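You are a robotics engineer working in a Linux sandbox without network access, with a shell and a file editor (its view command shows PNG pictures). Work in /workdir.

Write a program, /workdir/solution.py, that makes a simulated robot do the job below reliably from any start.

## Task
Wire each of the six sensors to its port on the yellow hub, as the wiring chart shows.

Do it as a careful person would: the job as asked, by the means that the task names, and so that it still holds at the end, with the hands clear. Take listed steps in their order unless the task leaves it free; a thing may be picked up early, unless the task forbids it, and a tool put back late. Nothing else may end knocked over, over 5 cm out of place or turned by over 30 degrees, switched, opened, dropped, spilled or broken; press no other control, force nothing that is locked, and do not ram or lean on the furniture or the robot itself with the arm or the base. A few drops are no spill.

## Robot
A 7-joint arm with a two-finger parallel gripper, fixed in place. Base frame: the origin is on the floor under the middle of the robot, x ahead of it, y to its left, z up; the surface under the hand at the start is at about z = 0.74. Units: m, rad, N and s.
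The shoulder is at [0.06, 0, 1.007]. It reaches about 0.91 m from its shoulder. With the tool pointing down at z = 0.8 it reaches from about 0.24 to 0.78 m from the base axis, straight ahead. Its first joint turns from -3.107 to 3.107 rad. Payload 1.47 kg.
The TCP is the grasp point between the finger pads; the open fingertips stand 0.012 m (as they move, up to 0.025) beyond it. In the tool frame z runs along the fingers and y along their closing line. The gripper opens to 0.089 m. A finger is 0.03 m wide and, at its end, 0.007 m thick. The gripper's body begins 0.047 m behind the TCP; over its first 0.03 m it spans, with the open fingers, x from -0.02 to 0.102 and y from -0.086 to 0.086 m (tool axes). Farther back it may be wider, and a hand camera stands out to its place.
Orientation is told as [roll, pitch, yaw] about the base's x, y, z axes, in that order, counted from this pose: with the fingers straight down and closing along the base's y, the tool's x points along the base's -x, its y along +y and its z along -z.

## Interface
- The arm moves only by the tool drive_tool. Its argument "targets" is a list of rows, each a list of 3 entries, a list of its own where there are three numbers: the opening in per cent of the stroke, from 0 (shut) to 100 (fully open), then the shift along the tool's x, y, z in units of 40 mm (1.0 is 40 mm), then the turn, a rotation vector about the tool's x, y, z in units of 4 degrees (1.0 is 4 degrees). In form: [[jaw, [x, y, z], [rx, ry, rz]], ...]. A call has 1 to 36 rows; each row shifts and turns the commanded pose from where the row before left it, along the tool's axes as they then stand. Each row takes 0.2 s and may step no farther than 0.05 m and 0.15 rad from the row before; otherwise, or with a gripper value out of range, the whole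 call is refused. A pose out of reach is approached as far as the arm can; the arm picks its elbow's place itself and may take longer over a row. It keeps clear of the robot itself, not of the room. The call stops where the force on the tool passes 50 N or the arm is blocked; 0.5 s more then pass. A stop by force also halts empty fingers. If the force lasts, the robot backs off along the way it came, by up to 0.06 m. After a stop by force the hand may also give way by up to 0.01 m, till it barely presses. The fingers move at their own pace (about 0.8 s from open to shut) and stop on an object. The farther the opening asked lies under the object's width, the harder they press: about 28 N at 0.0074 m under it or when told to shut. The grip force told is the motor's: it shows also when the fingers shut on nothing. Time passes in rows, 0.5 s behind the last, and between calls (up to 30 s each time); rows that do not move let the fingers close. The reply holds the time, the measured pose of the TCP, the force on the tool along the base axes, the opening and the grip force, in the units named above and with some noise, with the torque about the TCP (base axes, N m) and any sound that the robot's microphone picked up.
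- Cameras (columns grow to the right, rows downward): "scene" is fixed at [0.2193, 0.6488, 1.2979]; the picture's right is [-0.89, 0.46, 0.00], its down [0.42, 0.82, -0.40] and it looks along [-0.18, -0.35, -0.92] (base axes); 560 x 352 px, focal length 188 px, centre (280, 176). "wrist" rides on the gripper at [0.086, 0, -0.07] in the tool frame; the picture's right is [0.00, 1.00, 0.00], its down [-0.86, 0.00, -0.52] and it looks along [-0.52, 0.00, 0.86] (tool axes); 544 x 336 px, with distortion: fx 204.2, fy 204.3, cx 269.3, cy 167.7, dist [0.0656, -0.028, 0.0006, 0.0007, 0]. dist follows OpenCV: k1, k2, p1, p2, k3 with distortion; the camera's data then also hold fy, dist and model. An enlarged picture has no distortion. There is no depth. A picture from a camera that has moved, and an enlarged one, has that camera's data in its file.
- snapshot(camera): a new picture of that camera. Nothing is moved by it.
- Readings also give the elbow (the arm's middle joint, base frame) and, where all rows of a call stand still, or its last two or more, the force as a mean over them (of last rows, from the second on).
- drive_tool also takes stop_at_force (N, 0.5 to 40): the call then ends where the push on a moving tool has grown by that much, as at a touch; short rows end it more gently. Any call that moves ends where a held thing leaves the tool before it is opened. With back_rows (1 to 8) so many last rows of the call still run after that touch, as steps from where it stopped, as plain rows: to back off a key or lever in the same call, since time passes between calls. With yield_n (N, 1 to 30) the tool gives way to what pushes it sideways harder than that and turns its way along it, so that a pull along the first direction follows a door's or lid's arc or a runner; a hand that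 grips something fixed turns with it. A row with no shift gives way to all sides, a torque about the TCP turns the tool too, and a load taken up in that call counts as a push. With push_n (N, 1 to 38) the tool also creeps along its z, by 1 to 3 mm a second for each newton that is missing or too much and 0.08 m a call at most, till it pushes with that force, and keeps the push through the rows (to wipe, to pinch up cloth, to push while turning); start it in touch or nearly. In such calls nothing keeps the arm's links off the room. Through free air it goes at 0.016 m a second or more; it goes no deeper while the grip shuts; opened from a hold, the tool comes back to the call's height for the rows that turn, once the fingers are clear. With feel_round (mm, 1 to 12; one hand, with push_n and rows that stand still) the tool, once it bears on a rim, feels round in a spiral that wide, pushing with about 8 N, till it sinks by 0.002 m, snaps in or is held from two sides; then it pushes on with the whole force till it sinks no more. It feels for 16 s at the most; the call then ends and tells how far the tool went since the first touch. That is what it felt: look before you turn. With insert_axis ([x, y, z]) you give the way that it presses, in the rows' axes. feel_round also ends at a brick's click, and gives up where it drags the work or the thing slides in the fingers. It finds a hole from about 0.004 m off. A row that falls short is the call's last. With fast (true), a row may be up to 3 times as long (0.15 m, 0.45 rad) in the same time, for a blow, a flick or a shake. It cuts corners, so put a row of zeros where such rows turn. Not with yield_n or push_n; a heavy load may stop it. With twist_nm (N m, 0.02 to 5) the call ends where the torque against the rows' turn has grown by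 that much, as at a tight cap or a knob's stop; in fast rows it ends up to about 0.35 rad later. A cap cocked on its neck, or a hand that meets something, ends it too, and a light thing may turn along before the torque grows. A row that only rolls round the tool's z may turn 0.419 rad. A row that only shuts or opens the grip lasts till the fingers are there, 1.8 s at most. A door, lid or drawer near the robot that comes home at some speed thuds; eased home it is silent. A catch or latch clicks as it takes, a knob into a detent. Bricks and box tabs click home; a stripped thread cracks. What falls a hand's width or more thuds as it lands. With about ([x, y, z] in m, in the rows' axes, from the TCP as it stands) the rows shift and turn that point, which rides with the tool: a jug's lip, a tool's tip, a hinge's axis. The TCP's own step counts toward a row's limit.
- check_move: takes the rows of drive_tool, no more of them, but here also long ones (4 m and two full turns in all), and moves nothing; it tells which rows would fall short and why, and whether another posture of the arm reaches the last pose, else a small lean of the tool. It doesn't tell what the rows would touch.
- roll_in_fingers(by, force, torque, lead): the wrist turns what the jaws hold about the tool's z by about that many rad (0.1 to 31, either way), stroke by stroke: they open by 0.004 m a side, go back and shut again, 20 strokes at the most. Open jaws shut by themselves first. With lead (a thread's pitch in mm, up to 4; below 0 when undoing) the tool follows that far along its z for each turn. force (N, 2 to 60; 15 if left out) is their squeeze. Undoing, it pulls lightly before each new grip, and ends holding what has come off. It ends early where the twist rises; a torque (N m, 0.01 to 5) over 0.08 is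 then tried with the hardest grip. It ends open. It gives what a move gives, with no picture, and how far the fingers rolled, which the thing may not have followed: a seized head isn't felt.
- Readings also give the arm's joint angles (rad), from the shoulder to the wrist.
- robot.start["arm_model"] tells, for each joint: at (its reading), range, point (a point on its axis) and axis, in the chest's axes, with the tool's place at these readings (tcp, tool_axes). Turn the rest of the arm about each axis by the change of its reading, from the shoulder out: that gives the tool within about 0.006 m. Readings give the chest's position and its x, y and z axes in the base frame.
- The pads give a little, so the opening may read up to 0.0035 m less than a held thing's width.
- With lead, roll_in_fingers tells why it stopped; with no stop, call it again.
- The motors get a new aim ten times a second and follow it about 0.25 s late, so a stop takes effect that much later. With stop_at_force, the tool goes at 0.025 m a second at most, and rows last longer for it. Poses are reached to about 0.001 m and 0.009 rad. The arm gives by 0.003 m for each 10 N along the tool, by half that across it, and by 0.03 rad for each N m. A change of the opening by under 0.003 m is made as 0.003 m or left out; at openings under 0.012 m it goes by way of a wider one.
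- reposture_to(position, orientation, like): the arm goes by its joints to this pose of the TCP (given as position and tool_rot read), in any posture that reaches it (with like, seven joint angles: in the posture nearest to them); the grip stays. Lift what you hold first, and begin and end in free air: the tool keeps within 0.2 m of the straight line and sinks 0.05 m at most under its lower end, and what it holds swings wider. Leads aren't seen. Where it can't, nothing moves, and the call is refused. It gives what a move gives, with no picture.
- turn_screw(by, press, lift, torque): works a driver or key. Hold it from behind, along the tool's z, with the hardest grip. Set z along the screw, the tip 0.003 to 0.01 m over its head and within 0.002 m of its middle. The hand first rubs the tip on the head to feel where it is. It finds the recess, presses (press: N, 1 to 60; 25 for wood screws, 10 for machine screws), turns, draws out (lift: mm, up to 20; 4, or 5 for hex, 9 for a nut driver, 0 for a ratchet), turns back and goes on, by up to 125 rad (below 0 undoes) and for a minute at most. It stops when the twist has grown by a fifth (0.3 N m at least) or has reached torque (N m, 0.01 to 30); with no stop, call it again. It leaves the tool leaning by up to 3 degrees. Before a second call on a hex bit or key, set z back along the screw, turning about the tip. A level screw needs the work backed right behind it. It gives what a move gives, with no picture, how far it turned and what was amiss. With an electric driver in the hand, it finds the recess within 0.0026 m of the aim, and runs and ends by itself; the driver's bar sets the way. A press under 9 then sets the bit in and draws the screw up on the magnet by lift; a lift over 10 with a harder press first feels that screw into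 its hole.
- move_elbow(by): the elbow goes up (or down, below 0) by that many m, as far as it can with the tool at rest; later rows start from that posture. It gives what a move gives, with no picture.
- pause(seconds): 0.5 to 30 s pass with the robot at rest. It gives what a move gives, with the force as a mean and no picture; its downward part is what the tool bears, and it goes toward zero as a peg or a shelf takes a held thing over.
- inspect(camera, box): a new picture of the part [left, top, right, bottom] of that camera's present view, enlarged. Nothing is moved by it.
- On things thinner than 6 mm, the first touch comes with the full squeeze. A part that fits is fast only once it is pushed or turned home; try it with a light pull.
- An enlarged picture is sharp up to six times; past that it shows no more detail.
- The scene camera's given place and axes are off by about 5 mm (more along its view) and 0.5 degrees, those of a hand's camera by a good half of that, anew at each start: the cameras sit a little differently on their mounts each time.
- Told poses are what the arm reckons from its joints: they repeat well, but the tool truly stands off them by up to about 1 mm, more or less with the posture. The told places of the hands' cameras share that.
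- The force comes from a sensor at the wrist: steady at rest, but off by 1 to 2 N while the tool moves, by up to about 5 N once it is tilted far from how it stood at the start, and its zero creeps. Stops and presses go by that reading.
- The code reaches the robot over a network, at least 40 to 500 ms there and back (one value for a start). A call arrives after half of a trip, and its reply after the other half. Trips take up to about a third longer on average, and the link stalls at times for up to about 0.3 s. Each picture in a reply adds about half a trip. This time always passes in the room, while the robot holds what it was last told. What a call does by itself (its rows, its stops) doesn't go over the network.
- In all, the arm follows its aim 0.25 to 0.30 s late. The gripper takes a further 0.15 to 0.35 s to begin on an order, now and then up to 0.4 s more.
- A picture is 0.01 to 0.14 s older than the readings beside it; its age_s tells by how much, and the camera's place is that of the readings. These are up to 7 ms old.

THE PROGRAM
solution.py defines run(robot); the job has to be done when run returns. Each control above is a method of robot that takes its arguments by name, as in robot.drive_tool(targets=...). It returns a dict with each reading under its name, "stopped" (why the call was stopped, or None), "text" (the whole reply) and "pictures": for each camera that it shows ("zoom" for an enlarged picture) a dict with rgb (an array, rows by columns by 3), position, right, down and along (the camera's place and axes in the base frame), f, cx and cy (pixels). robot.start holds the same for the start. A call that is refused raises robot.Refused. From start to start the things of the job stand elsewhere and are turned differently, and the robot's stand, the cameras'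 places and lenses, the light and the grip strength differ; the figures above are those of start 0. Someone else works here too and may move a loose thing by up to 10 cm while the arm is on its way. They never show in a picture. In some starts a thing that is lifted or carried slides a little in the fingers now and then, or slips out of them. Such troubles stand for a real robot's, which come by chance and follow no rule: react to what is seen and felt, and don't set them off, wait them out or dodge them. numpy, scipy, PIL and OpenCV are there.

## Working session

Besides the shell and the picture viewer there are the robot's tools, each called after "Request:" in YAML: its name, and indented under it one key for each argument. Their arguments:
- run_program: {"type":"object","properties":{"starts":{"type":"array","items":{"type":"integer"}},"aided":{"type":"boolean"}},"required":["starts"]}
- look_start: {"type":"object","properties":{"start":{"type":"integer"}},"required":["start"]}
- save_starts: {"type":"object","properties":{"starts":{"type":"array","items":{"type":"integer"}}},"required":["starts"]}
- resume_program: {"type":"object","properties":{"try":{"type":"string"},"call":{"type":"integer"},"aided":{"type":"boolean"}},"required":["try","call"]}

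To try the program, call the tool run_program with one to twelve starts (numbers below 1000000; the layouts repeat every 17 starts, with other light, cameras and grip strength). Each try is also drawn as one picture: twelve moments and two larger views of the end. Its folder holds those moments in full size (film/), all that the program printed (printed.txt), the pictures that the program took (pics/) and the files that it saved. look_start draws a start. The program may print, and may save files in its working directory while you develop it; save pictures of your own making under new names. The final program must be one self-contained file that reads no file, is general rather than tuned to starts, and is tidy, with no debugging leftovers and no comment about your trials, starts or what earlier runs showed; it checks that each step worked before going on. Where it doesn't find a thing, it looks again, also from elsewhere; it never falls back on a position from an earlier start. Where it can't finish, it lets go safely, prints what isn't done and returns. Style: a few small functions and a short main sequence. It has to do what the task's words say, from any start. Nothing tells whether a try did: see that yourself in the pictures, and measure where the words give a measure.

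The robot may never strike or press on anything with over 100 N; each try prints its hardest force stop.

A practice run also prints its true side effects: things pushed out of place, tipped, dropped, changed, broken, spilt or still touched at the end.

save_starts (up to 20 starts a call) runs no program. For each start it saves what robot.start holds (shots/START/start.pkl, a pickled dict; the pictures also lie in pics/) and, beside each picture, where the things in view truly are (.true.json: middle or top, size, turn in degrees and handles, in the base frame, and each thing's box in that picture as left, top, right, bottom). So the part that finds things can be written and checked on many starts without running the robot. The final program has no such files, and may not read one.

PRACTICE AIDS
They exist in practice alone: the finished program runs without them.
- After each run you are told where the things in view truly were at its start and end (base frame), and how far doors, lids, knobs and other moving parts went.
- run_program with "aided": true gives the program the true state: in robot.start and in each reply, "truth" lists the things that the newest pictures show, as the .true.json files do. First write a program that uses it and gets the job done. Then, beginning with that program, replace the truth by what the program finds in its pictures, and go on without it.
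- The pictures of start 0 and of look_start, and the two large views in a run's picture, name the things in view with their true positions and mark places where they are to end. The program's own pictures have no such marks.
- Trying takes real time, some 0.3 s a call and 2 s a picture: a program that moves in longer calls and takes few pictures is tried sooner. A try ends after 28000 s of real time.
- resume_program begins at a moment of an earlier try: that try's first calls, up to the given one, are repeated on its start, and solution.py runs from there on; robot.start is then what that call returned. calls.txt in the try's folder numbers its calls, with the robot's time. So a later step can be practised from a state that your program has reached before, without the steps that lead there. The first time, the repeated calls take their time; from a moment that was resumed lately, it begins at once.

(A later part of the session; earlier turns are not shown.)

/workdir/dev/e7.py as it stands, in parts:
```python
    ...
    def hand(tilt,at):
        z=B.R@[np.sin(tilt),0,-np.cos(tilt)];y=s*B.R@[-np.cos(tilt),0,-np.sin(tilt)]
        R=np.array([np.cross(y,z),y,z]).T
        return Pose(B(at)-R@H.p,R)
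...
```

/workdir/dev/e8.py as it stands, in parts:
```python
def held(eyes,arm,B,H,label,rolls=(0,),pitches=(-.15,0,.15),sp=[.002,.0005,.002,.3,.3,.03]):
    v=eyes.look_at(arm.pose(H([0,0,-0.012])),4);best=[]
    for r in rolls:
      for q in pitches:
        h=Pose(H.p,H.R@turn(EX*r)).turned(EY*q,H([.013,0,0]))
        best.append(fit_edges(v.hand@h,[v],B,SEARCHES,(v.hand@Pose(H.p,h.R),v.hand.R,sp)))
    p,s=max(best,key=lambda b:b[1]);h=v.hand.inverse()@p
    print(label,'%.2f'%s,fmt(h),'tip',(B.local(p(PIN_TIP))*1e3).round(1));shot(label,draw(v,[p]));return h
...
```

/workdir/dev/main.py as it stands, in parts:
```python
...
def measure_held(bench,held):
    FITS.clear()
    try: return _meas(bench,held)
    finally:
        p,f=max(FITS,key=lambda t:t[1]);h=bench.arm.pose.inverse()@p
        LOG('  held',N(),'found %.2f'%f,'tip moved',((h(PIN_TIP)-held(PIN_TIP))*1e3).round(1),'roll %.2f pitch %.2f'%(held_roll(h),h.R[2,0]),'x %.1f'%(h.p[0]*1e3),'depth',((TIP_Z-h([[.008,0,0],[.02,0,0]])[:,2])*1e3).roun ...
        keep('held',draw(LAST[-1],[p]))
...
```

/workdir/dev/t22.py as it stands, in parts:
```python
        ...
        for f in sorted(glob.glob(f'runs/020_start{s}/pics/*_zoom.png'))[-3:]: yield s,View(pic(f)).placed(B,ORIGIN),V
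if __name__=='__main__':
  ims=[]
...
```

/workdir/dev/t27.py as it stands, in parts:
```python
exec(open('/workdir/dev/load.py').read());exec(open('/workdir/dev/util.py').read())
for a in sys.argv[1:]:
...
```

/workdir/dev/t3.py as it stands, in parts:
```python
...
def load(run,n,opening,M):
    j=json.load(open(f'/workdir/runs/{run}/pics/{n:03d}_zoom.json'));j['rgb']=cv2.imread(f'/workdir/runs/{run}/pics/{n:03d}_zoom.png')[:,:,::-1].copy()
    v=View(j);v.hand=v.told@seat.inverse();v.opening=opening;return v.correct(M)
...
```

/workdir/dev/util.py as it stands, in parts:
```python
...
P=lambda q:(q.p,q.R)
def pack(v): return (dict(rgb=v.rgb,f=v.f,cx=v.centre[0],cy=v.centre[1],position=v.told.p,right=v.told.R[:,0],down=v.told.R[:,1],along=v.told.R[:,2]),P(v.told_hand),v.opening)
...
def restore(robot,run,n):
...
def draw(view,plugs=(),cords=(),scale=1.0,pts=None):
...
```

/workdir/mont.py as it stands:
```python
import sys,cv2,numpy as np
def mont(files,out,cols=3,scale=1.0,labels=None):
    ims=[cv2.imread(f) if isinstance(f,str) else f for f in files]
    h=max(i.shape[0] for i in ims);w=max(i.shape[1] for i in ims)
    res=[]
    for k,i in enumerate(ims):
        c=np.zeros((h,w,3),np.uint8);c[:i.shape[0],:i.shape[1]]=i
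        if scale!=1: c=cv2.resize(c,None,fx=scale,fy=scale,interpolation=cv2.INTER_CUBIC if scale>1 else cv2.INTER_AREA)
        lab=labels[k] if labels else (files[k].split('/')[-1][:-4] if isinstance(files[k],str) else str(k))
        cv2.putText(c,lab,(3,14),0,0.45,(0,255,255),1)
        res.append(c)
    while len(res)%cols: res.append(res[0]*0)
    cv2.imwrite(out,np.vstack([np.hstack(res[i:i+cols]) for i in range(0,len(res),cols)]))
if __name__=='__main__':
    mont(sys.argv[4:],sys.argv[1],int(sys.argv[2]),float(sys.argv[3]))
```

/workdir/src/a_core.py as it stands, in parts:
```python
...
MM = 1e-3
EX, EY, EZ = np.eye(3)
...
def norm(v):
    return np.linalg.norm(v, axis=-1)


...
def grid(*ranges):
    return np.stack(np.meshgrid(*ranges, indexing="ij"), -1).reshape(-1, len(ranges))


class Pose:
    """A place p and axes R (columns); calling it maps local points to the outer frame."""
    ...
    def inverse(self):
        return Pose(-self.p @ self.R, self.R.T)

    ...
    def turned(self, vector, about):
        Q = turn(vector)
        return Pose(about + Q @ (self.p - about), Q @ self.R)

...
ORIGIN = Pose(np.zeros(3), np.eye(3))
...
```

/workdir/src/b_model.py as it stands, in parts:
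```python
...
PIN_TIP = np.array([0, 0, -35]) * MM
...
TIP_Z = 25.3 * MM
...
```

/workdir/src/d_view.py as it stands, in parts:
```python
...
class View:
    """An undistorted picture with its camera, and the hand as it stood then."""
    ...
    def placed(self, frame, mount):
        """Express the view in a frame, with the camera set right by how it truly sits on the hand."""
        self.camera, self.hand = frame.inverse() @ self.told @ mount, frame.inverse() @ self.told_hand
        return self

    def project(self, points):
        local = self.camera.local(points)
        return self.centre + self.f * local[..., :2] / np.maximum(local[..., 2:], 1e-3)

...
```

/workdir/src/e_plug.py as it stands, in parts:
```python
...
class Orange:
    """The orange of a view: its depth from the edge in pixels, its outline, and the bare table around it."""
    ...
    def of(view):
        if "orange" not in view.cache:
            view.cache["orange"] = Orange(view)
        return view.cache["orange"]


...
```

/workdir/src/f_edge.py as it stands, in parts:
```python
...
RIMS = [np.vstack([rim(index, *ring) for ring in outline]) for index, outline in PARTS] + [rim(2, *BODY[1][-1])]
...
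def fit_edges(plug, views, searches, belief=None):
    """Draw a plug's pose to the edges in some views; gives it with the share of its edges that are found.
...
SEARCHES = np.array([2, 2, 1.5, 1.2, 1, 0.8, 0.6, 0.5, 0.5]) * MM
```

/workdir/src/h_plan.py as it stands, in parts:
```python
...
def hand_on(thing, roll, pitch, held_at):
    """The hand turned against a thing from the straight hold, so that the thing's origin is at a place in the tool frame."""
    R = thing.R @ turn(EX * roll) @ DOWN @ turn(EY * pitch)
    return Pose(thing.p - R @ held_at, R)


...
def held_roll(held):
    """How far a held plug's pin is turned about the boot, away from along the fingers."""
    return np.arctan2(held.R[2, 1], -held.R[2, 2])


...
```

View /workdir/v/n.png

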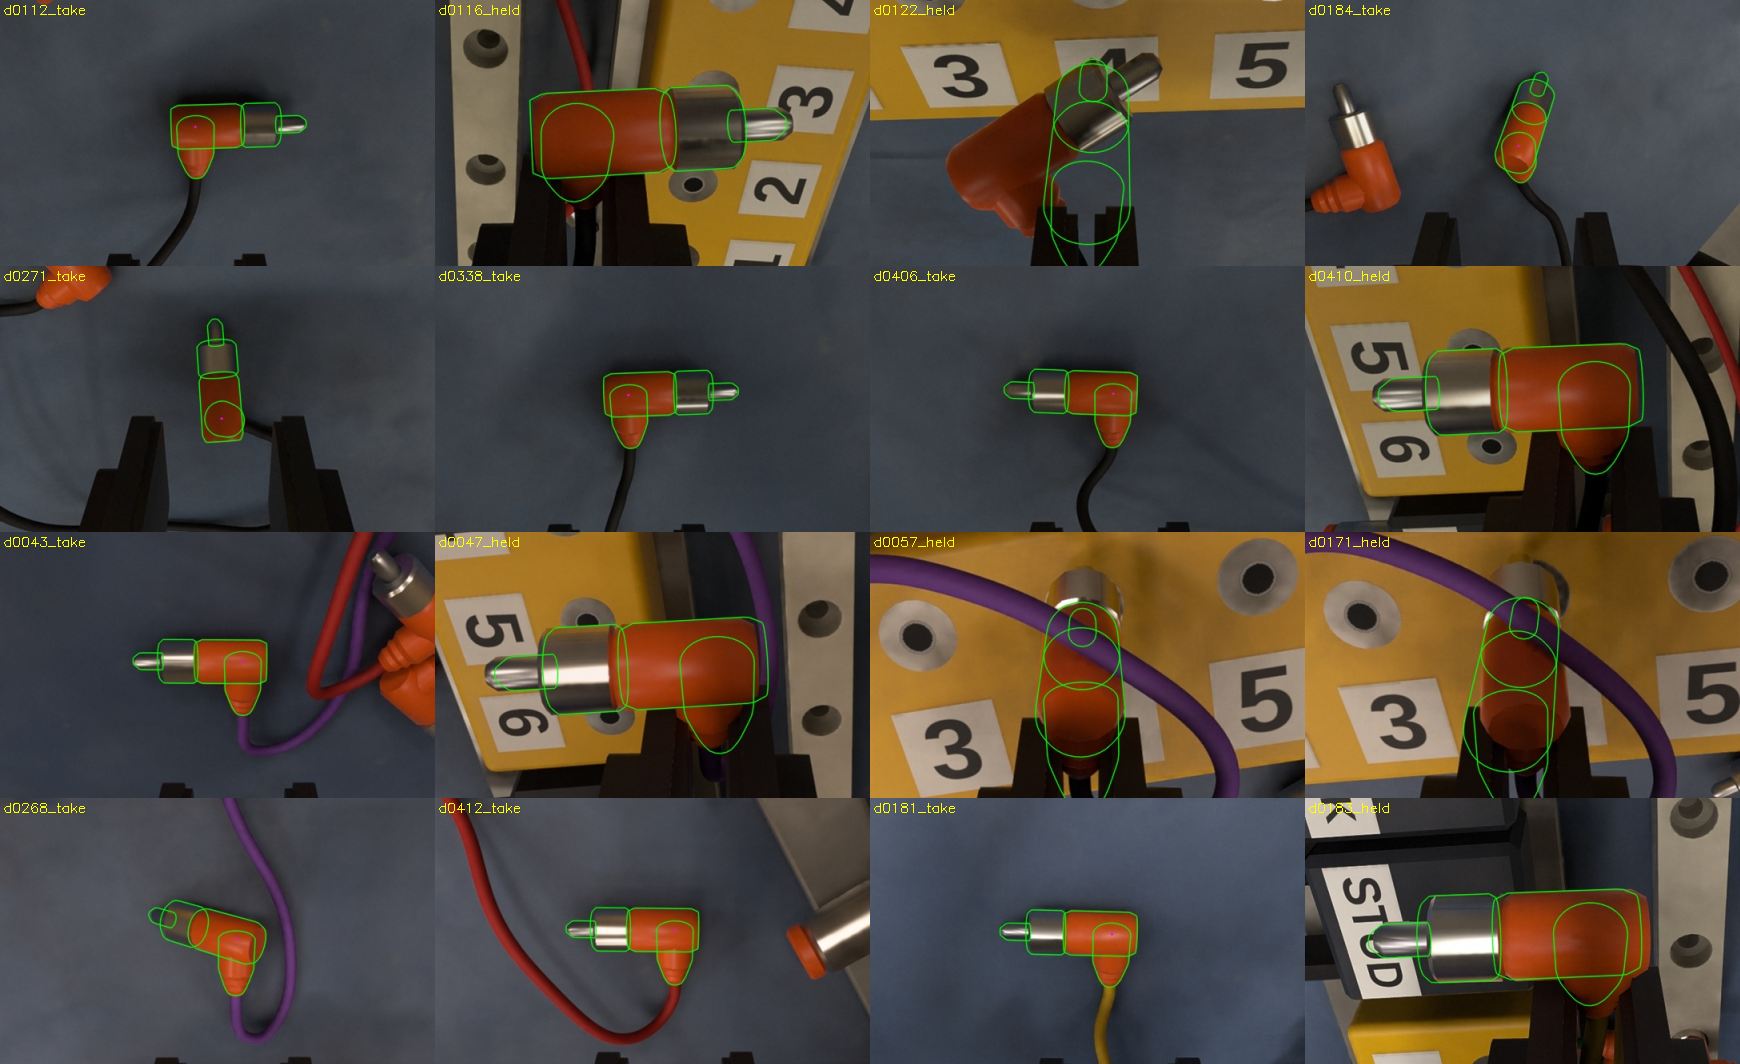

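```bash
cd /workdir && cat src/e_plug.py; sed -n 1,75p src/d_view.py
```

```text
# ---------------------------------------------------------------- finding plugs

class Orange:
    """The orange of a view: its depth from the edge in pixels, its outline, and the bare table around it."""

    def __init__(self, view):
        rgb = view.smooth()
        hue, warm, _ = colour_terms(rgb)
        redness = rgb[..., 0] - rgb[..., 1]
        tinted = (hue > 0.33 * warm - 0.10) & (hue < 0.45) & (warm > 0.2)
        core = cv2.morphologyEx((tinted & (warm > 0.42) & (redness > 18)).astype(np.uint8), cv2.MORPH_OPEN, np.ones((3, 3)))
        level = cv2.dilate(redness * core, np.ones((5, 5)))
        share = np.where(level > 0, redness / np.maximum(level, 1), 0) * ((hue > 0.33 * warm - 0.13) & (hue < 0.5))
        fine = (cv2.resize(share.astype(np.float32), None, fx=2, fy=2) > 0.52).astype(np.uint8)
        fine |= cv2.resize(cv2.erode(core, np.ones((3, 3))), None, fx=2, fy=2, interpolation=cv2.INTER_NEAREST)
        signed = (cv2.distanceTransform(fine, cv2.DIST_L2, 5) - cv2.distanceTransform(1 - fine, cv2.DIST_L2, 5)) / 2
        self.depth = np.clip(cv2.resize(signed, None, fx=0.5, fy=0.5, interpolation=cv2.INTER_AREA), -99, 99)
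        contours = [c[::2, 0] for c in cv2.findContours(fine, cv2.RETR_LIST, cv2.CHAIN_APPROX_NONE)[0] if len(c) > 16]
        pixels = np.vstack(contours + [np.zeros((0, 2))]) / 2 - 0.25
        pixels = pixels[((pixels > 1) & (pixels < np.array(rgb.shape[1::-1]) - 2)).all(1)]
        self.outline = pixels
        self.table = ((rgb[..., 2] > 1.08 * rgb[..., 0] + 3) & (rgb[..., 1] > rgb[..., 0] + 2)
                      & (rgb[..., 2] > 0.95 * rgb[..., 1]) & (rgb[..., 2] > 30)).astype(np.float32)

    @staticmethod
    def of(view):
        if "orange" not in view.cache:
            view.cache["orange"] = Orange(view)
        return view.cache["orange"]


FAN = np.arange(24) * np.pi / 12


def silhouette(plug, eyes, rays, parts=(BODY, BOOT)):
    """How far rays pass outside the plug, and the slope of that by the plug's shift and turn."""
    best, slopes = np.full(len(rays), np.inf), np.zeros((len(rays), 6))
    every, offset = np.arange(len(rays)), eyes - plug.p
    for index, outline in parts:
        axis = plug.R[:, index]
        across = unit(np.cross(rays, axis))
        along = np.cross(rays, across)
        lift = np.outer(along @ axis, np.sin(FAN))
        support = lift[..., None] * outline[:, 0] + np.sqrt(np.maximum(1 - lift ** 2, 0))[..., None] * outline[:, 1]
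        gaps = np.outer((across * offset).sum(1), np.cos(FAN)) + np.outer((along * offset).sum(1), np.sin(FAN)) - support.max(2)
        k = gaps.argmax(1)
        normal = across * np.cos(FAN[k, None]) + along * np.sin(FAN[k, None])
        height, radius = outline[support[every, k].argmax(1)].T
        touch = height[:, None] * axis + radius[:, None] * unit(normal - np.outer(normal @ axis, axis))
        nearer = gaps[every, k] < best
        best[nearer] = gaps[every, k][nearer]
        slopes[nearer] = -np.c_[normal, np.cross(touch, normal)][nearer]
    return best, slopes


def outline_rays(views, centre, count, others=()):
    """Rays through the orange outline round a place, without those that belong to other plugs."""
    eyes, rays = [np.zeros((0, 3))], [np.zeros((0, 3))]
    for view in views:
        pixels = Orange.of(view).outline
        pixels = pixels[norm(pixels - view.project(centre)) * view.pixel_size(centre) < 27 * MM]
        pixels = pixels[::max(1, len(pixels) // count)]
        rays.append(view.rays(pixels))
        eyes.append(np.tile(view.camera.p, (len(pixels), 1)))
    eyes, rays = np.vstack(eyes), np.vstack(rays)
    for other in others:
        if norm(other.p - centre) < 0.08:
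            free = silhouette(other, eyes, rays)[0] > MM
            eyes, rays = eyes[free], rays[free]
    return eyes, rays


def fit_plug(plug, eyes, rays, scales):
    for scale in scales:
        gaps, slopes = silhouette(plug, eyes, rays)
        weight = 1 / (1 + (gaps / np.where(gaps > 0, 1.5 * scale, scale)) ** 2) ** 2
        normal = slopes.T @ (slopes * weight[:, None]) + np.diag([0.1] * 3 + [3e-5] * 3)
        plug = plug.nudged(-1.3 * np.linalg.solve(normal, slopes.T @ (gaps * weight)))
    return plug


def part_distance(points, parts):
    """Rough distance of points in the plug's frame from some of its parts."""
    best = np.inf
    for index, outline in parts:
        along = points[..., index]
        radial = np.sqrt(np.maximum((points ** 2).sum(-1) - along ** 2, 0)) - np.interp(along, *outline.T)
        beyond = np.maximum(outline[0, 0] - along, along - outline[-1, 0])
        best = np.minimum(best, np.hypot(np.maximum(radial, 0), np.maximum(beyond, 0)) + np.minimum(np.maximum(radial, beyond), 0))
    return best


def plug_skin(parts, spacing):
    """Points on the surface of parts of a plug."""
    points = []
    for index, outline in parts:
        for along in np.linspace(outline[0, 0], outline[-1, 0], int(np.ptp(outline[:, 0]) / spacing) + 2):
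            radius = np.interp(along, *outline.T)
            angles = np.linspace(0, 2 * np.pi, max(4, int(2 * np.pi * radius / spacing)), endpoint=False)
            points.append(np.roll(np.c_[np.full(len(angles), along), radius * np.cos(angles), radius * np.sin(angles)], index, 1))
    return np.vstack(points)


ORANGE_SKIN = plug_skin((BODY, BOOT), 2.5 * MM) * 0.95
METAL_SKIN = plug_skin((COLLAR, PIN), 3 * MM) * [0.7, 0.7, 0.97]
PLUG_SKIN = plug_skin((BODY, BOOT, COLLAR, PIN), 2.5 * MM)
PLUG_CORE = np.array([[0, 0, 1.5, 7], [0, 0, -4, 7], [0, 0, -9.5, 7], [7, 0, 0, 6], [12, 0, 0, 5.5], [17, 0, 0, 3.8]]) * MM
TURNS = Rotation.random(120, random_state=0).as_matrix()


def plug_score(plug, views, eyes, rays):
    """How well a plug at this pose explains the views: about 1 for a clear one, under 0.3 for none."""
    gaps = silhouette(plug, eyes, rays)[0]
    outline = np.exp(-(gaps / (0.6 * MM)) ** 2).sum()
    seen = orange = bare = metal = 0.0
    for view in views:
        skin, shaft, look = plug(ORANGE_SKIN), plug(METAL_SKIN), Orange.of(view)
        visible = view.sees(skin)
        seen += visible.mean()
        orange += (visible & (view.sample(look.depth, skin) > -0.5)).mean()
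        bare += (visible * view.sample(look.table, skin)).mean()
        metal += (view.sees(shaft) * view.sample(look.table, shaft)).mean()
    if seen < 1.2:
        return 0.0
    sunk = max(0.0, -box_distance(plug(ORANGE_SKIN), SOLIDS[[0, 1, 2, 4, -1]]).min() - 1.5 * MM)
    sunk += max(0.0, -plug(PIN_TIP)[2])
    own = np.exp(-(np.maximum(gaps, 0) / (4 * MM)) ** 2).sum()
    return (0.6 * orange - 3 * bare - 0.3 * metal) / seen + 0.5 * outline / (own + 5) - sunk / (10 * MM)


def plug_places(views):
    """Places that lie deep inside orange in most views that see them, the likeliest first."""
    places = []
    heights = np.arange(4, 110, 1.5) * MM
    for view in views:
        depth = Orange.of(view).depth
        ridge = (depth >= cv2.dilate(depth, np.ones((5, 5))) - 0.25) & (depth * view.camera.p[2] / view.f > 2.5 * MM)
        pixels = np.argwhere(ridge)[:, ::-1]
        pixels = pixels[np.unique(pixels // 5, axis=0, return_index=True)[1]]
        rays = view.rays(pixels)
        places.append(view.camera.p + rays[:, None] * ((heights - view.camera.p[2]) / rays[:, 2:])[..., None])
    places = np.vstack(places).reshape(-1, 3)
    places = places[box_distance(places, SOLIDS) > 2 * MM]
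    total, count, eyes = np.zeros(len(places)), np.zeros(len(places)), []
    for view in views:
        visible = view.sees(places)
        depth = view.sample(Orange.of(view).depth, places) * view.pixel_size(places)
        total += visible * np.clip(depth / (6 * MM), -0.7, 1.1)
        count += visible
        eyes.append(visible[:, None] * unit(places - view.camera.p))
    spread = count - norm(np.sum(eyes, 0))
    score = np.where(spread > 0.01, total / (count + 0.5), 0)
    order = np.argsort(-score)
    return places[order[score[order] > 0.25]]


def views_of(views, place, most=5):
    """The views that show a place best, one from each standpoint."""
    ranked = sorted((v for v in views if v.sees(place[None])[0]),
                    key=lambda v: (not v.shows(place, 20 * MM / v.pixel_size(place)), v.pixel_size(place)))
    chosen = []
    for view in ranked:
        if all(norm(view.camera.p - other.camera.p) > 0.01 for other in chosen):
            chosen.append(view)
    return chosen[:most]


def fit_many(places, turns, eyes, rays, scales):
    """Fit a plug made of balls to the rays, from many poses at once; gives the poses and how well each does."""
    side = unit(np.cross(rays, EX + 0.1 * EY))
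    flat = np.stack([side, np.cross(rays, side)], 1).astype(np.float32)
    origin = np.einsum("nij,nj->ni", flat, eyes - places[0]).astype(np.float32)
    shifts, every = places - places[0], np.arange(len(places))[:, None]
    for scale in scales:
        arms = np.einsum("hij,kj->hki", turns, PLUG_CORE[:, :3])
        away = origin - ((arms + shifts[:, None]).astype(np.float32) @ flat.reshape(-1, 3).T).reshape(arms.shape[:2] + origin.shape)
        gaps = np.hypot(away[..., 0], away[..., 1]) - PLUG_CORE[:, 3:].astype(np.float32)
        k = gaps.argmin(1)
        gaps, away = gaps[every, k, np.arange(len(rays))], unit(away[every, k, np.arange(len(rays))])
        normal = away[..., :1] * flat[:, 0] + away[..., 1:] * flat[:, 1]
        slopes = np.concatenate([normal, np.cross(arms[every, k], normal)], -1)
        weight = 1 / (1 + (gaps / scale) ** 2) ** 1.5
        weighted = (slopes * weight[..., None]).transpose(0, 2, 1)
        steps = 1.3 * np.linalg.solve(weighted @ slopes + np.diag([0.5] * 3 + [1e-4] * 3), weighted @ gaps[..., None])[..., 0]
        shifts, turns = shifts + steps[:, :3], Rotation.from_rotvec(steps[:, 3:]).as_matrix() @ turns
    return shifts + places[0], turns, weight.mean(1)


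def search_plug(views, place, others):
    """The best pose for a plug that has some part at this place, with its score."""
    eyes, rays = outline_rays(views, place, 130 // len(views), others)
    if len(rays) < 20:
        return None, 0.0
    places, turns, merit = fit_many(place - TURNS @ np.array([3, 0, -3]) * MM, TURNS, eyes, rays,
                                    np.array([5, 4, 3, 3, 2, 2, 1.5, 1.5, 1.2]) * MM)
    cores = places[:, None] + np.einsum("hij,kj->hki", turns, PLUG_CORE[:, :3])
    for view in views:
        depth = view.sample(Orange.of(view).depth, cores) * view.pixel_size(place)
        merit -= np.clip(PLUG_CORE[:, 3] - depth, 0, 8 * MM).mean(-1) / (20 * MM * len(views))
    starts = []
    for k in np.argsort(-merit):
        if len(starts) < 6 and all(norm(cores[k] - cores[other]).max() > 5 * MM for other in starts):
            starts.append(k)
    fits = [fit_plug(Pose(places[k], turns[k]), eyes, rays, np.array([2, 1.5, 1.2, 1, 0.8, 0.8]) * MM) for k in starts]
    return refine_plug(max(fits, key=lambda fit: plug_score(fit, views, eyes, rays)), views, others)


def refine_plug(plug, views, others):
    eyes, rays = outline_rays(views, plug.p, 110, others)
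    plug = fit_plug(plug, eyes, rays, np.array([1.5, 1, 1, 0.7, 0.7, 0.5, 0.5, 0.5]) * MM)
    return plug, plug_score(plug, views, eyes, rays)


def orange_share(plug, views):
    """How much of a plug at this pose shows as orange in the views."""
    skin = plug(ORANGE_SKIN)
    seen = [view.sees(skin) for view in views]
    return sum((s & (v.sample(Orange.of(v).depth, skin) > -1)).sum() for v, s in zip(views, seen)) / (np.sum(seen) + 10)


def unexplained(places, plug, views):
    """The places that do not owe their orange to this plug."""
    near, chosen = norm(places - plug.p) < 0.05, views_of(views, plug.p)
    hits = np.zeros(len(places))
    for view in chosen:
        hits[near] += silhouette(plug, np.tile(view.camera.p, (near.sum(), 1)), unit(places[near] - view.camera.p))[0] < MM
    return places[hits < max(2, len(chosen) - 1)]


def find_plugs(views, known):
    """Poses of the plugs in the views, other than the known ones."""
    places, found = plug_places(views), list(known)
    for plug in known:
        places = unexplained(places, plug, views)
    for _ in range(50):
        if not len(places):
            break
        place = places[0]
        chosen = views_of(views, place)
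        fresh = [v for v in chosen if all(silhouette(p, v.camera.p[None], unit(place - v.camera.p)[None])[0][0] > 0 for p in found)]
        if len(fresh) >= 2:
            plug, score = search_plug(chosen, place, found)
            if score > 0.45 and all(part_distance(p.local(plug(PLUG_CORE[:, :3])), (BODY, BOOT)).min() > MM for p in found):
                found.append(plug)
                places = unexplained(places, plug, views)
        places = places[norm(places - place) > 6 * MM]
    return found[len(known):]


# ---------------------------------------------------------------- pictures

class View:
    """An undistorted picture with its camera, and the hand as it stood then."""

    def __init__(self, picture, hand=ORIGIN, opening=0.0):
        self.rgb = picture["rgb"]
        self.f, self.centre = picture["f"], np.array([picture["cx"], picture["cy"]])
        axes = np.array([picture["right"], picture["down"], picture["along"]]).T
        self.told = self.camera = Pose(picture["position"], Rotation.from_matrix(axes).as_matrix())
        self.told_hand, self.hand, self.opening = hand, hand, opening
        self.cache = {}

    def placed(self, frame, mount):
        """Express the view in a frame, with the camera set right by how it truly sits on the hand."""
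        self.camera, self.hand = frame.inverse() @ self.told @ mount, frame.inverse() @ self.told_hand
        return self

    def project(self, points):
        local = self.camera.local(points)
        return self.centre + self.f * local[..., :2] / np.maximum(local[..., 2:], 1e-3)

    def rays(self, pixels):
        flat = (np.asarray(pixels) - self.centre) / self.f
        return unit(np.concatenate([flat, np.ones(flat.shape[:-1] + (1,))], -1)) @ self.camera.R.T

    def pixel_size(self, points):
        return self.camera.local(points)[..., 2] / self.f

    def shows(self, points, margin=0):
        pixels = self.project(points)
        return ((pixels >= margin) & (pixels <= np.array(self.rgb.shape[1::-1]) - 1 - margin)).all(-1)

    def sample(self, image, points):
        """Values of an image of this view at some points in space."""
        pixels = self.project(points).astype(np.float32).reshape(-1, 2)
        count = len(pixels)
        pixels = np.resize(pixels, (-(-count // 1024), 1024, 2))
        values = cv2.remap(image, pixels, None, cv2.INTER_LINEAR, borderMode=cv2.BORDER_REPLICATE)
        return values.reshape((-1,) + image.shape[2:])[:count].reshape(np.shape(points)[:-1] + image.shape[2:])

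    def behind_fingers(self, points):
        boxes = finger_boxes(self.opening) + np.array([[-MM], [MM]])
        return boxes_hide(self.hand.local(self.camera.p), self.hand.local(points), boxes)

    def sees(self, points):
        """Whether points are in the picture and hidden neither by the board nor by the fingers."""
        behind_board = boxes_hide(self.camera.p, points, BLOCKS + np.array([[MM], [-MM]]))
        return self.shows(points) & ~behind_board & ~self.behind_fingers(points)

    def smooth(self):
        if "smooth" not in self.cache:
            self.cache["smooth"] = cv2.GaussianBlur(self.rgb.astype(np.float32), (0, 0), 0.7)
        return self.cache["smooth"]


class Eyes:
    """Takes enlarged pictures with the wrist camera, in the arm's working frame."""

    def __init__(self, robot, arm):
        self.robot, self.arm = robot, arm
        self.lens = robot.start["pictures"]["wrist"]
        self.seat = arm.told.inverse() @ View(self.lens).told
        self.mount = ORIGIN

    def look_at(self, point, zoom):
        lens, size = self.lens, np.array(self.lens["rgb"].shape[1::-1])
        local = (self.arm.pose @ self.seat @ self.mount).local(point)
        flat = local[:2] / max(local[2], 1e-3)
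        square = min(flat @ flat, 2.0)
        k1, k2 = lens.get("dist", [0, 0])[:2]
        pixel = np.array([lens["cx"], lens["cy"]]) + lens["f"] * flat * (1 + k1 * square + k2 * square ** 2)
        half = size / zoom / 2
```

```bash
cd /workdir && sed -n 75,90p src/d_view.py; cat dev/sub.py; ls runs/026_start1/pics | sed -n 1,200p | tr '\n' ' ' | cut -c1-900; cat runs/026_start1/pics/$(ls runs/026_start1/pics | grep json | sed -n 30p); sed -n 20,103p src/a_core.py | grep -n "def \|class "
```

```text
        half = size / zoom / 2
        pixel = np.clip(pixel, half, size - half)
        reply = self.robot.inspect(camera="wrist", box=np.r_[pixel - half, pixel + half].tolist())
        return View(reply["pictures"]["zoom"], self.arm.told, self.arm.opening).placed(self.arm.frame, self.mount)


def colour_terms(rgb):
    """Hue on the red-to-yellow scale (0 red, 1 yellow), warm saturation and brightness."""
    red, green, blue = np.moveaxis(rgb, -1, 0)
    return (green - blue) / np.maximum(red - blue, 1), (red - blue) / (red + 12), rgb.mean(-1)


# ---------------------------------------------------------------- the board

def board_pose(x, y, z, heading):
    return Pose([x, y, z], turn(EZ * heading))
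def sub(p,*pairs):
    p='/workdir/'+(p if '/' in p else 'src/'+p);s=open(p).read()
    for a,b in zip(pairs[::2],pairs[1::2]):
        assert a in s,(p,a);s=s.replace(a,b)
    open(p,'w').write(s)
000_scene.json 000_scene.png 000_wrist.json 000_wrist.png 002_zoom.json 002_zoom.png 005_zoom.json 005_zoom.png 006_zoom.json 006_zoom.png 008_zoom.json 008_zoom.png 009_zoom.json 009_zoom.png 012_zoom.json 012_zoom.png 013_zoom.json 013_zoom.png 015_zoom.json 015_zoom.png 016_zoom.json 016_zoom.png 019_zoom.json 019_zoom.png 020_zoom.json 020_zoom.png 022_zoom.json 022_zoom.png 023_zoom.json 023_zoom.png 025_zoom.json 025_zoom.png 026_zoom.json 026_zoom.png 029_zoom.json 029_zoom.png 030_zoom.json 030_zoom.png 032_zoom.json 032_zoom.png 033_zoom.json 033_zoom.png 035_zoom.json 035_zoom.png 036_zoom.json 036_zoom.png 039_zoom.json 039_zoom.png 040_zoom.json 040_zoom.png 043_zoom.json 043_zoom.png 046_zoom.json 046_zoom.png 048_zoom.json 048_zoom.png 054_zoom.json 054_zoom.png 057_zoom.json 057_zoom.png 065_zoom.json 065_zoom.png 067_zoom.json 067_zoom.png 069_zoom.json 069_zoom.png 080_z
{"position": [0.5252, -0.3917, 0.9602], "right": [0.6336, -0.7737, 0.0048], "down": [-0.6653, -0.5415, 0.5139], "along": [-0.3951, -0.3288, -0.8578], "f": 812.8, "cx": 350.1, "cy": 131.7, "age_s": 0.025}3:def norm(v):
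7:def turn(vector):
11:def turn_vector(matrix):
15:def wrap(angle):
19:def angle_between(a, b):
23:def axes_from(z, x):
30:def grid(*ranges):
34:class Pose:
37:    def __init__(self, p, R):
40:    def __call__(self, points):
43:    def __matmul__(self, other):
46:    def local(self, points):
49:    def inverse(self):
52:    def moved(self, shift):
55:    def turned(self, vector, about):
59:    def nudged(self, six):
66:def box_distance(points, boxes):
75:def boxes_hide(eye, points, boxes):
```

```bash
cd /workdir && cat > dev/t29.py <<'E'
# dataset of in-hand views -> /tmp/held.pkl
exec(open('/workdir/dev/load.py').read());exec(open('/workdir/dev/util.py').read())
import re,json
out=[]
for run in sorted(glob.glob('runs/02[0-9]_start*')):
    if not glob.glob(run+'/st*.pkl') or not glob.glob(run+'/d*_held.jpg'): continue
    b,_=restore(None,run[5:],int(sorted(glob.glob(run+'/st*.pkl'))[0][-8:-4]))
    f0=b.eyes.lens['f']
    pics=[p for p in sorted(glob.glob(run+'/pics/*_zoom.json'),key=lambda p:int(p.split('/')[-1].split('_')[0])) if abs(json.load(open(p))['f']/f0-4)<.1]
    L=open(run+'/log.txt').read().split('\n');H=[l for l in L if l.startswith('  held')]
    if len(H)!=len(pics): print(run,len(H),len(pics));continue
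    prev=None;k=0
    for l in L:
        if l.startswith(' take'): prev=None
        if l.startswith(' roll') and prev: prev[0]=0
        if l.startswith('  held'):
            m=re.search(r'held (\d+) found (\S+).*roll (\S+) pitch (\S+) x (\S+) depth \[\s*(\S+)\s+(\S+?)\s*\] open (\S+)',l)
            if not m: k+=1;continue
            n,found,roll,pitch,x,d8,d20,op=map(float,m.groups());cur=[roll,pitch,x,d8]
            def pose(roll,pitch,x,d8):
                if abs(x)>12: h=hand_on(ORIGIN,roll,np.arcsin(pitch),[x*MM,0,TIP_Z-(d8+8*pitch)*MM]).inverse()
                else: h=hand_on(ORIGIN,roll,np.arcsin(pitch),[x*MM,0,TIP_Z-(d8+8*pitch)*MM]).inverse()
                return h
            j=json.load(open(pics[k]));j['rgb']=cv2.imread(pics[k][:-4]+'png')[:,:,::-1].copy();k+=1
            v=View(j);v=View(j,v.told@b.eyes.seat.inverse(),op*MM).placed(b.arm.frame,b.eyes.mount)
            out.append((run[5:],int(n),found,pack(v),P(b.arm.frame),P(b.eyes.mount),P(pose(*(prev or cur))),P(pose(*cur))))
            prev=cur
pickle.dump(out,open('/tmp/held.pkl','wb'));print(len(out))
E
python3 dev/t29.py
cat > dev/t30.py <<'E'
exec(open('/workdir/dev/load.py').read());exec(open('/workdir/dev/util.py').read())
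D=pickle.load(open('/tmp/held.pkl','rb'))
def item(d):
    run,n,found,(p,h,o),fr,mo,g,c=d
    v=View(p,Pose(*h),o).placed(Pose(*fr),Pose(*mo));return run,n,found,v,v.hand@Pose(*g),v.hand@Pose(*c)
if __name__=='__main__':
  ims=[]
  for d in D:
    run,n,found,v,g,c=item(d)
    if found<0.56 and v.opening>6*MM and len(ims)<24 and n%4<2:
        im=draw(v,[c]);o=Orange.of(v).depth>0
        cv2.drawContours(im,cv2.findContours(o.astype(np.uint8),cv2.RETR_LIST,1)[0],-1,(255,255,0),1)
        im=cv2.resize(im,None,fx=.7,fy=.7,interpolation=cv2.INTER_AREA);cv2.putText(im,'%s %d %.2f'%(run,n,found),(3,14),0,.5,(0,255,255));ims.append(im)
  ims+=[ims[0]*0]*(-len(ims)%4);cv2.imwrite('v/m.png',np.vstack([np.hstack(ims[i:i+4]) for i in range(0,len(ims),4)]))
E
python3 dev/t30.py
```

```text
runs/020_start11 2 3
runs/026_start11 13 17
72
```

View /workdir/v/m.png

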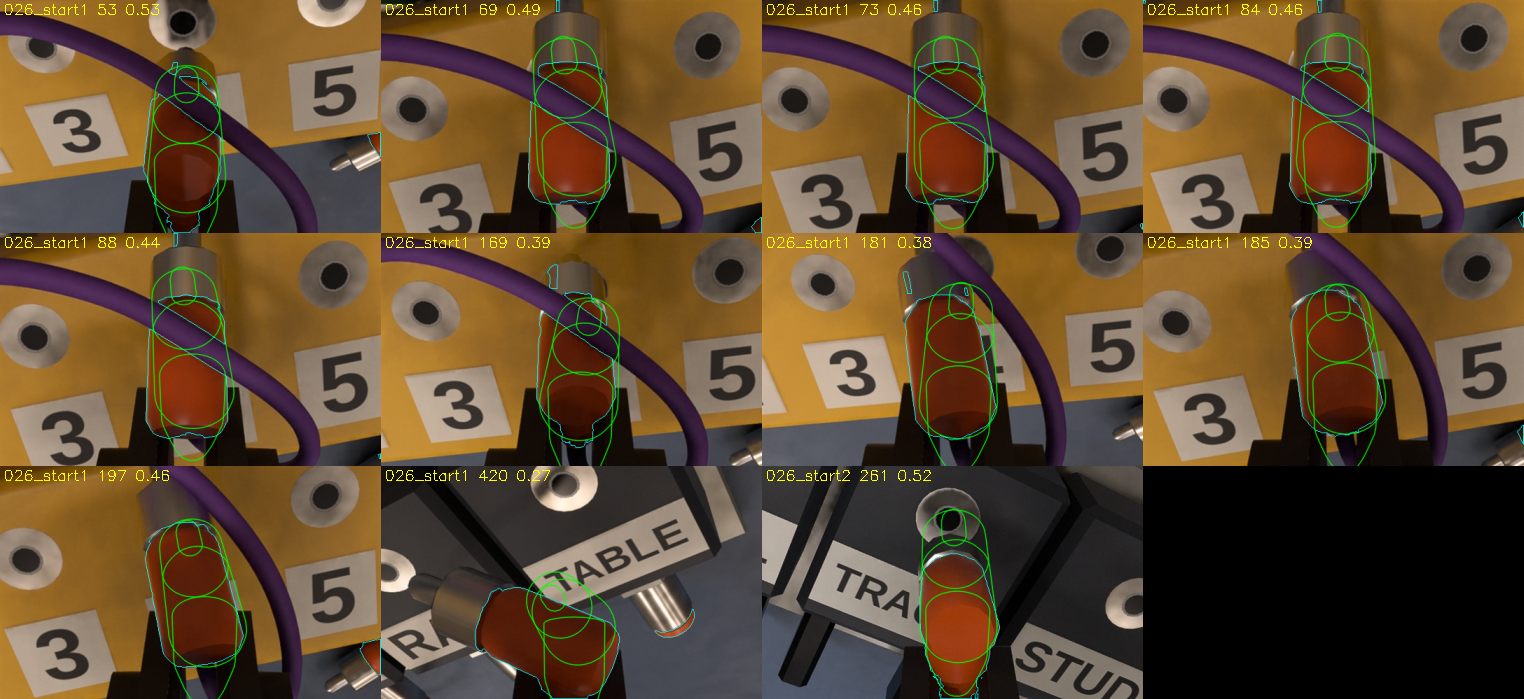

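```bash
cd /workdir && cat >> src/f_edge.py <<'E'


def orange_overlap(plug, view):
    """How well the orange of a plug at this pose covers that of the view (0 to 1)."""
    own, orange = np.zeros(view.rgb.shape[:2], np.uint8), Orange.of(view).depth > 0
    for corners in RIMS[:2]:
        cv2.fillConvexPoly(own, cv2.convexHull(view.project(plug(corners)).round().astype(np.int32)), 1)
    return 1.5 * (orange & (own > 0)).sum() / ((orange & (cv2.dilate(own, np.ones((99, 99))) > 0)).sum() + 0.5 * own.sum() + 1)


def fit_held(guess, view):
    """The pose of a plug between the fingers, where it may have turned; gives it with the share of its edges that are found."""
    by_boot, fits = view.opening < 11 * MM, []
    spread, pivot = [0.002, 0.0005, 0.002, 0.3 if by_boot else 0.05, 0.3, 0.03], guess(EX * 12 * MM * by_boot)
    turns = grid(np.arange(-3, 4) * 0.22 if by_boot else [0], np.arange(-5, 6) * 0.15, [0])
    for some in (turns[norm(turns) < 0.32], turns[norm(turns) >= 0.32]):
        for spin in some:
            start = guess.turned(view.hand.R @ spin, pivot)
            plug, found = fit_edges(start, [view], SEARCHES, (start, view.hand.R, spread))
            fits.append((found + orange_overlap(plug, view), plug, found))
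        _, plug, found = max(fits, key=lambda fit: fit[0])
        if found > 0.58:
            break
    return plug, found
E
cat > dev/t31.py <<'E'
exec(open('/workdir/dev/t30.py').read().split('if __name__')[0])
ims=[]
for d in D:
    run,n,f0,v,g,c=item(d)
    if v.opening<6*MM: continue
    t=time.time();p,f=fit_held(g,v);h=v.hand.inverse()@p
    if f0<0.6 or f<0.6 or norm(p(PIN_TIP)-c(PIN_TIP))>2*MM:
        print(run,n,'%.2f -> %.2f overlap %.2f'%(f0,f,orange_overlap(p,v)),'roll %.2f pitch %.2f'%(held_roll(h),h.R[2,0]),(h.p*1e3).round(1),'tip diff %.1f'%(norm(p(PIN_TIP)-c(PIN_TIP))*1e3),'%.1fs'%(time.time()-t))
        im=cv2.resize(draw(v,[p])[:,100:-100],None,fx=.6,fy=.6,interpolation=cv2.INTER_AREA);cv2.putText(im,'%s %d %.2f'%(run[-6:],n,f),(3,14),0,.5,(0,255,255));ims.append(im)
ims=ims[:40];ims+=[ims[0]*0]*(-len(ims)%8);cv2.imwrite('v/m.png',np.vstack([np.hstack(ims[i:i+8]) for i in range(0,len(ims),8)]))
E
python3 dev/t31.py
```

```text
026_start0 51 0.77 -> 0.54 overlap 0.91 roll -0.65 pitch 0.03 [24.4 -0.2 11.5] tip diff 11.2 1.6s
026_start0 57 0.67 -> 0.71 overlap 0.85 roll -0.03 pitch -0.13 [24.2 -0.  13.2] tip diff 5.8 0.2s
026_start0 59 0.77 -> 0.72 overlap 0.85 roll -0.04 pitch -0.09 [23.7 -0.  14.1] tip diff 6.5 0.2s
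026_start0 108 0.61 -> 0.74 overlap 0.98 roll -0.02 pitch -0.16 [22.9  0.2 23.9] tip diff 13.0 0.2s
026_start0 110 0.74 -> 0.64 overlap 0.91 roll -0.07 pitch 0.03 [24.7  0.  22.4] tip diff 5.0 0.2s
026_start0 188 0.59 -> 0.77 overlap 0.97 roll 0.03 pitch 0.01 [23.2  0.  17.2] tip diff 2.2 0.2s
026_start0 190 0.57 -> 0.79 overlap 0.97 roll 0.03 pitch 0.01 [23.   0.  17.3] tip diff 2.3 0.2s
026_start0 298 0.68 -> 0.74 overlap 0.93 roll -1.58 pitch 0.07 [23.9 -0.  20. ] tip diff 2.1 0.2s
026_start0 304 0.65 -> 0.69 overlap 0.96 roll -0.01 pitch -0.10 [23.3 -0.1 23.3] tip diff 15.2 0.2s
026_start0 306 0.75 -> 0.57 overlap 0.91 roll -0.01 pitch -0.24 [24.3  0.1 26.4] tip diff 14.5 1.6s
026_start0 308 0.77 -> 0.66 overlap 0.94 roll -0.03 pitch -0.22 [24.8 -0.  25. ] tip diff 13.0 0.2s
026_start0 381 0.73 -> 0.77 overlap 0.94 roll -0.01 pitch -0.15 [-1.2  0.1 14. ] tip diff 9.9 0.1s
026_start0 383 0.71 -> 0.78 overlap 0.93 roll -0.01 pitch -0.15 [-1.2  0.  14. ] tip diff 10.8 0.1s
026_start1 53 0.53 -> 0.55 overlap 0.84 roll 0.26 pitch -0.75 [21.1 -1.2 21.9] tip diff 32.8 1.6s
026_start1 55 0.55 -> 0.51 overlap 0.82 roll 0.02 pitch 0.21 [25.5 -0.1 14.5] tip diff 5.5 1.6s
026_start1 57 0.59 -> 0.49 overlap 0.81 roll 0.02 pitch 0.21 [25.4 -0.1 14.2] tip diff 5.6 1.6s
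026_start1 67 0.42 -> 0.59 overlap 0.87 roll 0.03 pitch 0.60 [23.4 -0.4 10.3] tip diff 18.2 1.6s
026_start1 69 0.49 -> 0.60 overlap 0.84 roll -0.01 pitch 0.58 [23.3 -0.3 10.9] tip diff 18.0 0.3s
026_start1 71 0.45 -> 0.45 overlap 0.81 roll 0.05 pitch 0.41 [23.8 -0.3 10.9] tip diff 11.1 1.6s
026_start1 73 0.46 -> 0.44 overlap 0.81 roll 0.05 pitch 0.36 [23.7 -0.2 11.6] tip diff 9.0 1.6s
026_start1 82 0.46 -> 0.55 overlap 0.82 roll 0.02 pitch 0.65 [23.3 -0.2  8.7] tip diff 21.6 1.6s
026_start1 84 0.46 -> 0.45 overlap 0.81 roll 0.06 pitch 0.38 [23.9 -0.2 11.5] tip diff 9.1 1.7s
026_start1 86 0.45 -> 0.54 overlap 0.86 roll 0.03 pitch 0.50 [24.4 -0.4 10.4] tip diff 14.4 1.6s
026_start1 88 0.44 -> 0.62 overlap 0.85 roll 0.01 pitch 0.52 [24.4 -0.3 10.3] tip diff 15.4 0.3s
026_start1 161 0.75 -> 0.48 overlap 0.85 roll 0.98 pitch -0.10 [24.3  0.5 10.9] tip diff 6.3 1.6s
026_start1 167 0.43 -> 0.56 overlap 0.83 roll 0.10 pitch -0.37 [22.6 -0.9 14.5] tip diff 12.8 1.6s
026_start1 169 0.39 -> 0.47 overlap 0.81 roll 0.09 pitch -0.18 [22.6 -0.5 15.8] tip diff 7.4 1.6s
026_start1 171 0.42 -> 0.51 overlap 0.80 roll 0.09 pitch -0.31 [21.2 -0.6 16.9] tip diff 11.1 1.6s
026_start1 181 0.38 -> 0.47 overlap 0.76 roll 0.17 pitch -0.02 [20.8 -0.5 14.4] tip diff 8.4 1.6s
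026_start1 183 0.38 -> 0.38 overlap 0.81 roll 0.22 pitch 0.29 [21.3  0.3 11.5] tip diff 10.6 1.6s
026_start1 185 0.39 -> 0.40 overlap 0.80 roll 0.26 pitch 0.45 [20.4  0.4  9.6] tip diff 17.2 1.6s
026_start1 195 0.44 -> 0.41 overlap 0.79 roll 0.31 pitch 0.48 [20.6  0.5  8.8] tip diff 19.1 1.6s
026_start1 197 0.46 -> 0.42 overlap 0.78 roll 0.23 pitch 0.47 [19.9 -0.2  8.2] tip diff 17.9 1.6s
026_start1 339 0.76 -> 0.71 overlap 0.95 roll 0.04 pitch 0.04 [22.9 -0.5 17.8] tip diff 4.5 0.2s
026_start1 341 0.84 -> 0.73 overlap 0.95 roll 0.04 pitch 0.05 [22.  -0.6 19.2] tip diff 4.2 0.2s
026_start1 414 0.38 -> 0.69 overlap 0.92 roll 1.11 pitch 0.44 [22.4 -0.5 13. ] tip diff 8.8 1.6s
026_start1 420 0.27 -> 0.31 overlap 0.78 roll 0.62 pitch 0.06 [22.3 -0.7 17.4] tip diff 21.0 1.6s
026_start2 53 0.66 -> 0.74 overlap 0.94 roll 0.73 pitch -0.08 [22.2  0.1 19.5] tip diff 4.4 0.2s
026_start2 59 0.78 -> 0.79 overlap 0.96 roll 0.02 pitch -0.10 [21.5  0.1 20.5] tip diff 8.9 0.3s
026_start2 61 0.82 -> 0.61 overlap 0.92 roll 0.01 pitch -0.20 [22.4  0.  23.4] tip diff 11.6 0.3s
026_start2 183 0.55 -> 0.76 overlap 0.92 roll 1.65 pitch -0.37 [23.8  0.1 20.2] tip diff 1.5 0.2s
026_start2 261 0.52 -> 0.76 overlap 0.98 roll 0.05 pitch -0.11 [23.3 -0.  21.9] tip diff 8.6 0.2s
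026_start2 263 0.68 -> 0.69 overlap 0.98 roll 0.04 pitch -0.08 [22.9  0.  22.8] tip diff 8.2 0.2s
026_start2 336 0.69 -> 0.67 overlap 0.96 roll 0.91 pitch 0.16 [24.3 -0.1 10.3] tip diff 9.8 0.3s
026_start2 342 0.77 -> 0.65 overlap 0.86 roll 0.04 pitch -0.14 [23.6 -0.  12.1] tip diff 3.5 0.2s
026_start2 344 0.79 -> 0.70 overlap 0.96 roll 0.04 pitch 0.18 [24.5 -0.  11.6] tip diff 15.4 0.3s
026_start3 55 0.72 -> 0.62 overlap 0.91 roll -0.02 pitch 0.07 [23.   0.1 16.1] tip diff 3.8 0.3s
026_start3 57 0.77 -> 0.83 overlap 0.96 roll -0.00 pitch -0.06 [23.4  0.3 21.2] tip diff 5.1 0.3s
026_start3 106 0.72 -> 0.75 overlap 0.97 roll 0.02 pitch -0.24 [24.1  0.2 22.8] tip diff 17.6 0.3s
026_start3 108 0.76 -> 0.65 overlap 0.92 roll 0.02 pitch -0.09 [24.7  0.2 23.4] tip diff 12.1 0.3s
026_start3 238 0.69 -> 0.69 overlap 0.92 roll 0.73 pitch 0.11 [25.4  0.3 14.3] tip diff 9.5 0.3s
026_start3 244 0.84 -> 0.70 overlap 0.94 roll 0.00 pitch 0.16 [25.8  0.3 14.1] tip diff 14.1 0.3s
026_start3 246 0.84 -> 0.72 overlap 0.94 roll 0.00 pitch 0.15 [25.6  0.3 14.3] tip diff 13.6 0.3s
026_start3 328 0.74 -> 0.63 overlap 0.92 roll -0.00 pitch 0.10 [24.9  0.1 16.2] tip diff 6.5 0.2s
026_start4 54 0.67 -> 0.69 overlap 0.93 roll -0.01 pitch 0.09 [ 0.8 -0.  13.6] tip diff 5.1 0.1s
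026_start4 56 0.66 -> 0.68 overlap 0.94 roll -0.00 pitch 0.03 [ 0.1 -0.1 13.9] tip diff 4.4 0.1s
026_start4 58 0.69 -> 0.70 overlap 0.92 roll -0.00 pitch 0.03 [-0.1 -0.1 14. ] tip diff 2.3 0.1s
026_start4 102 0.54 -> 0.74 overlap 0.90 roll 1.56 pitch 0.11 [26.7  0.  20.5] tip diff 1.8 0.2s
026_start5 114 0.65 -> 0.76 overlap 0.96 roll 1.90 pitch 0.02 [24.3  0.1 19.1] tip diff 2.2 0.2s
```

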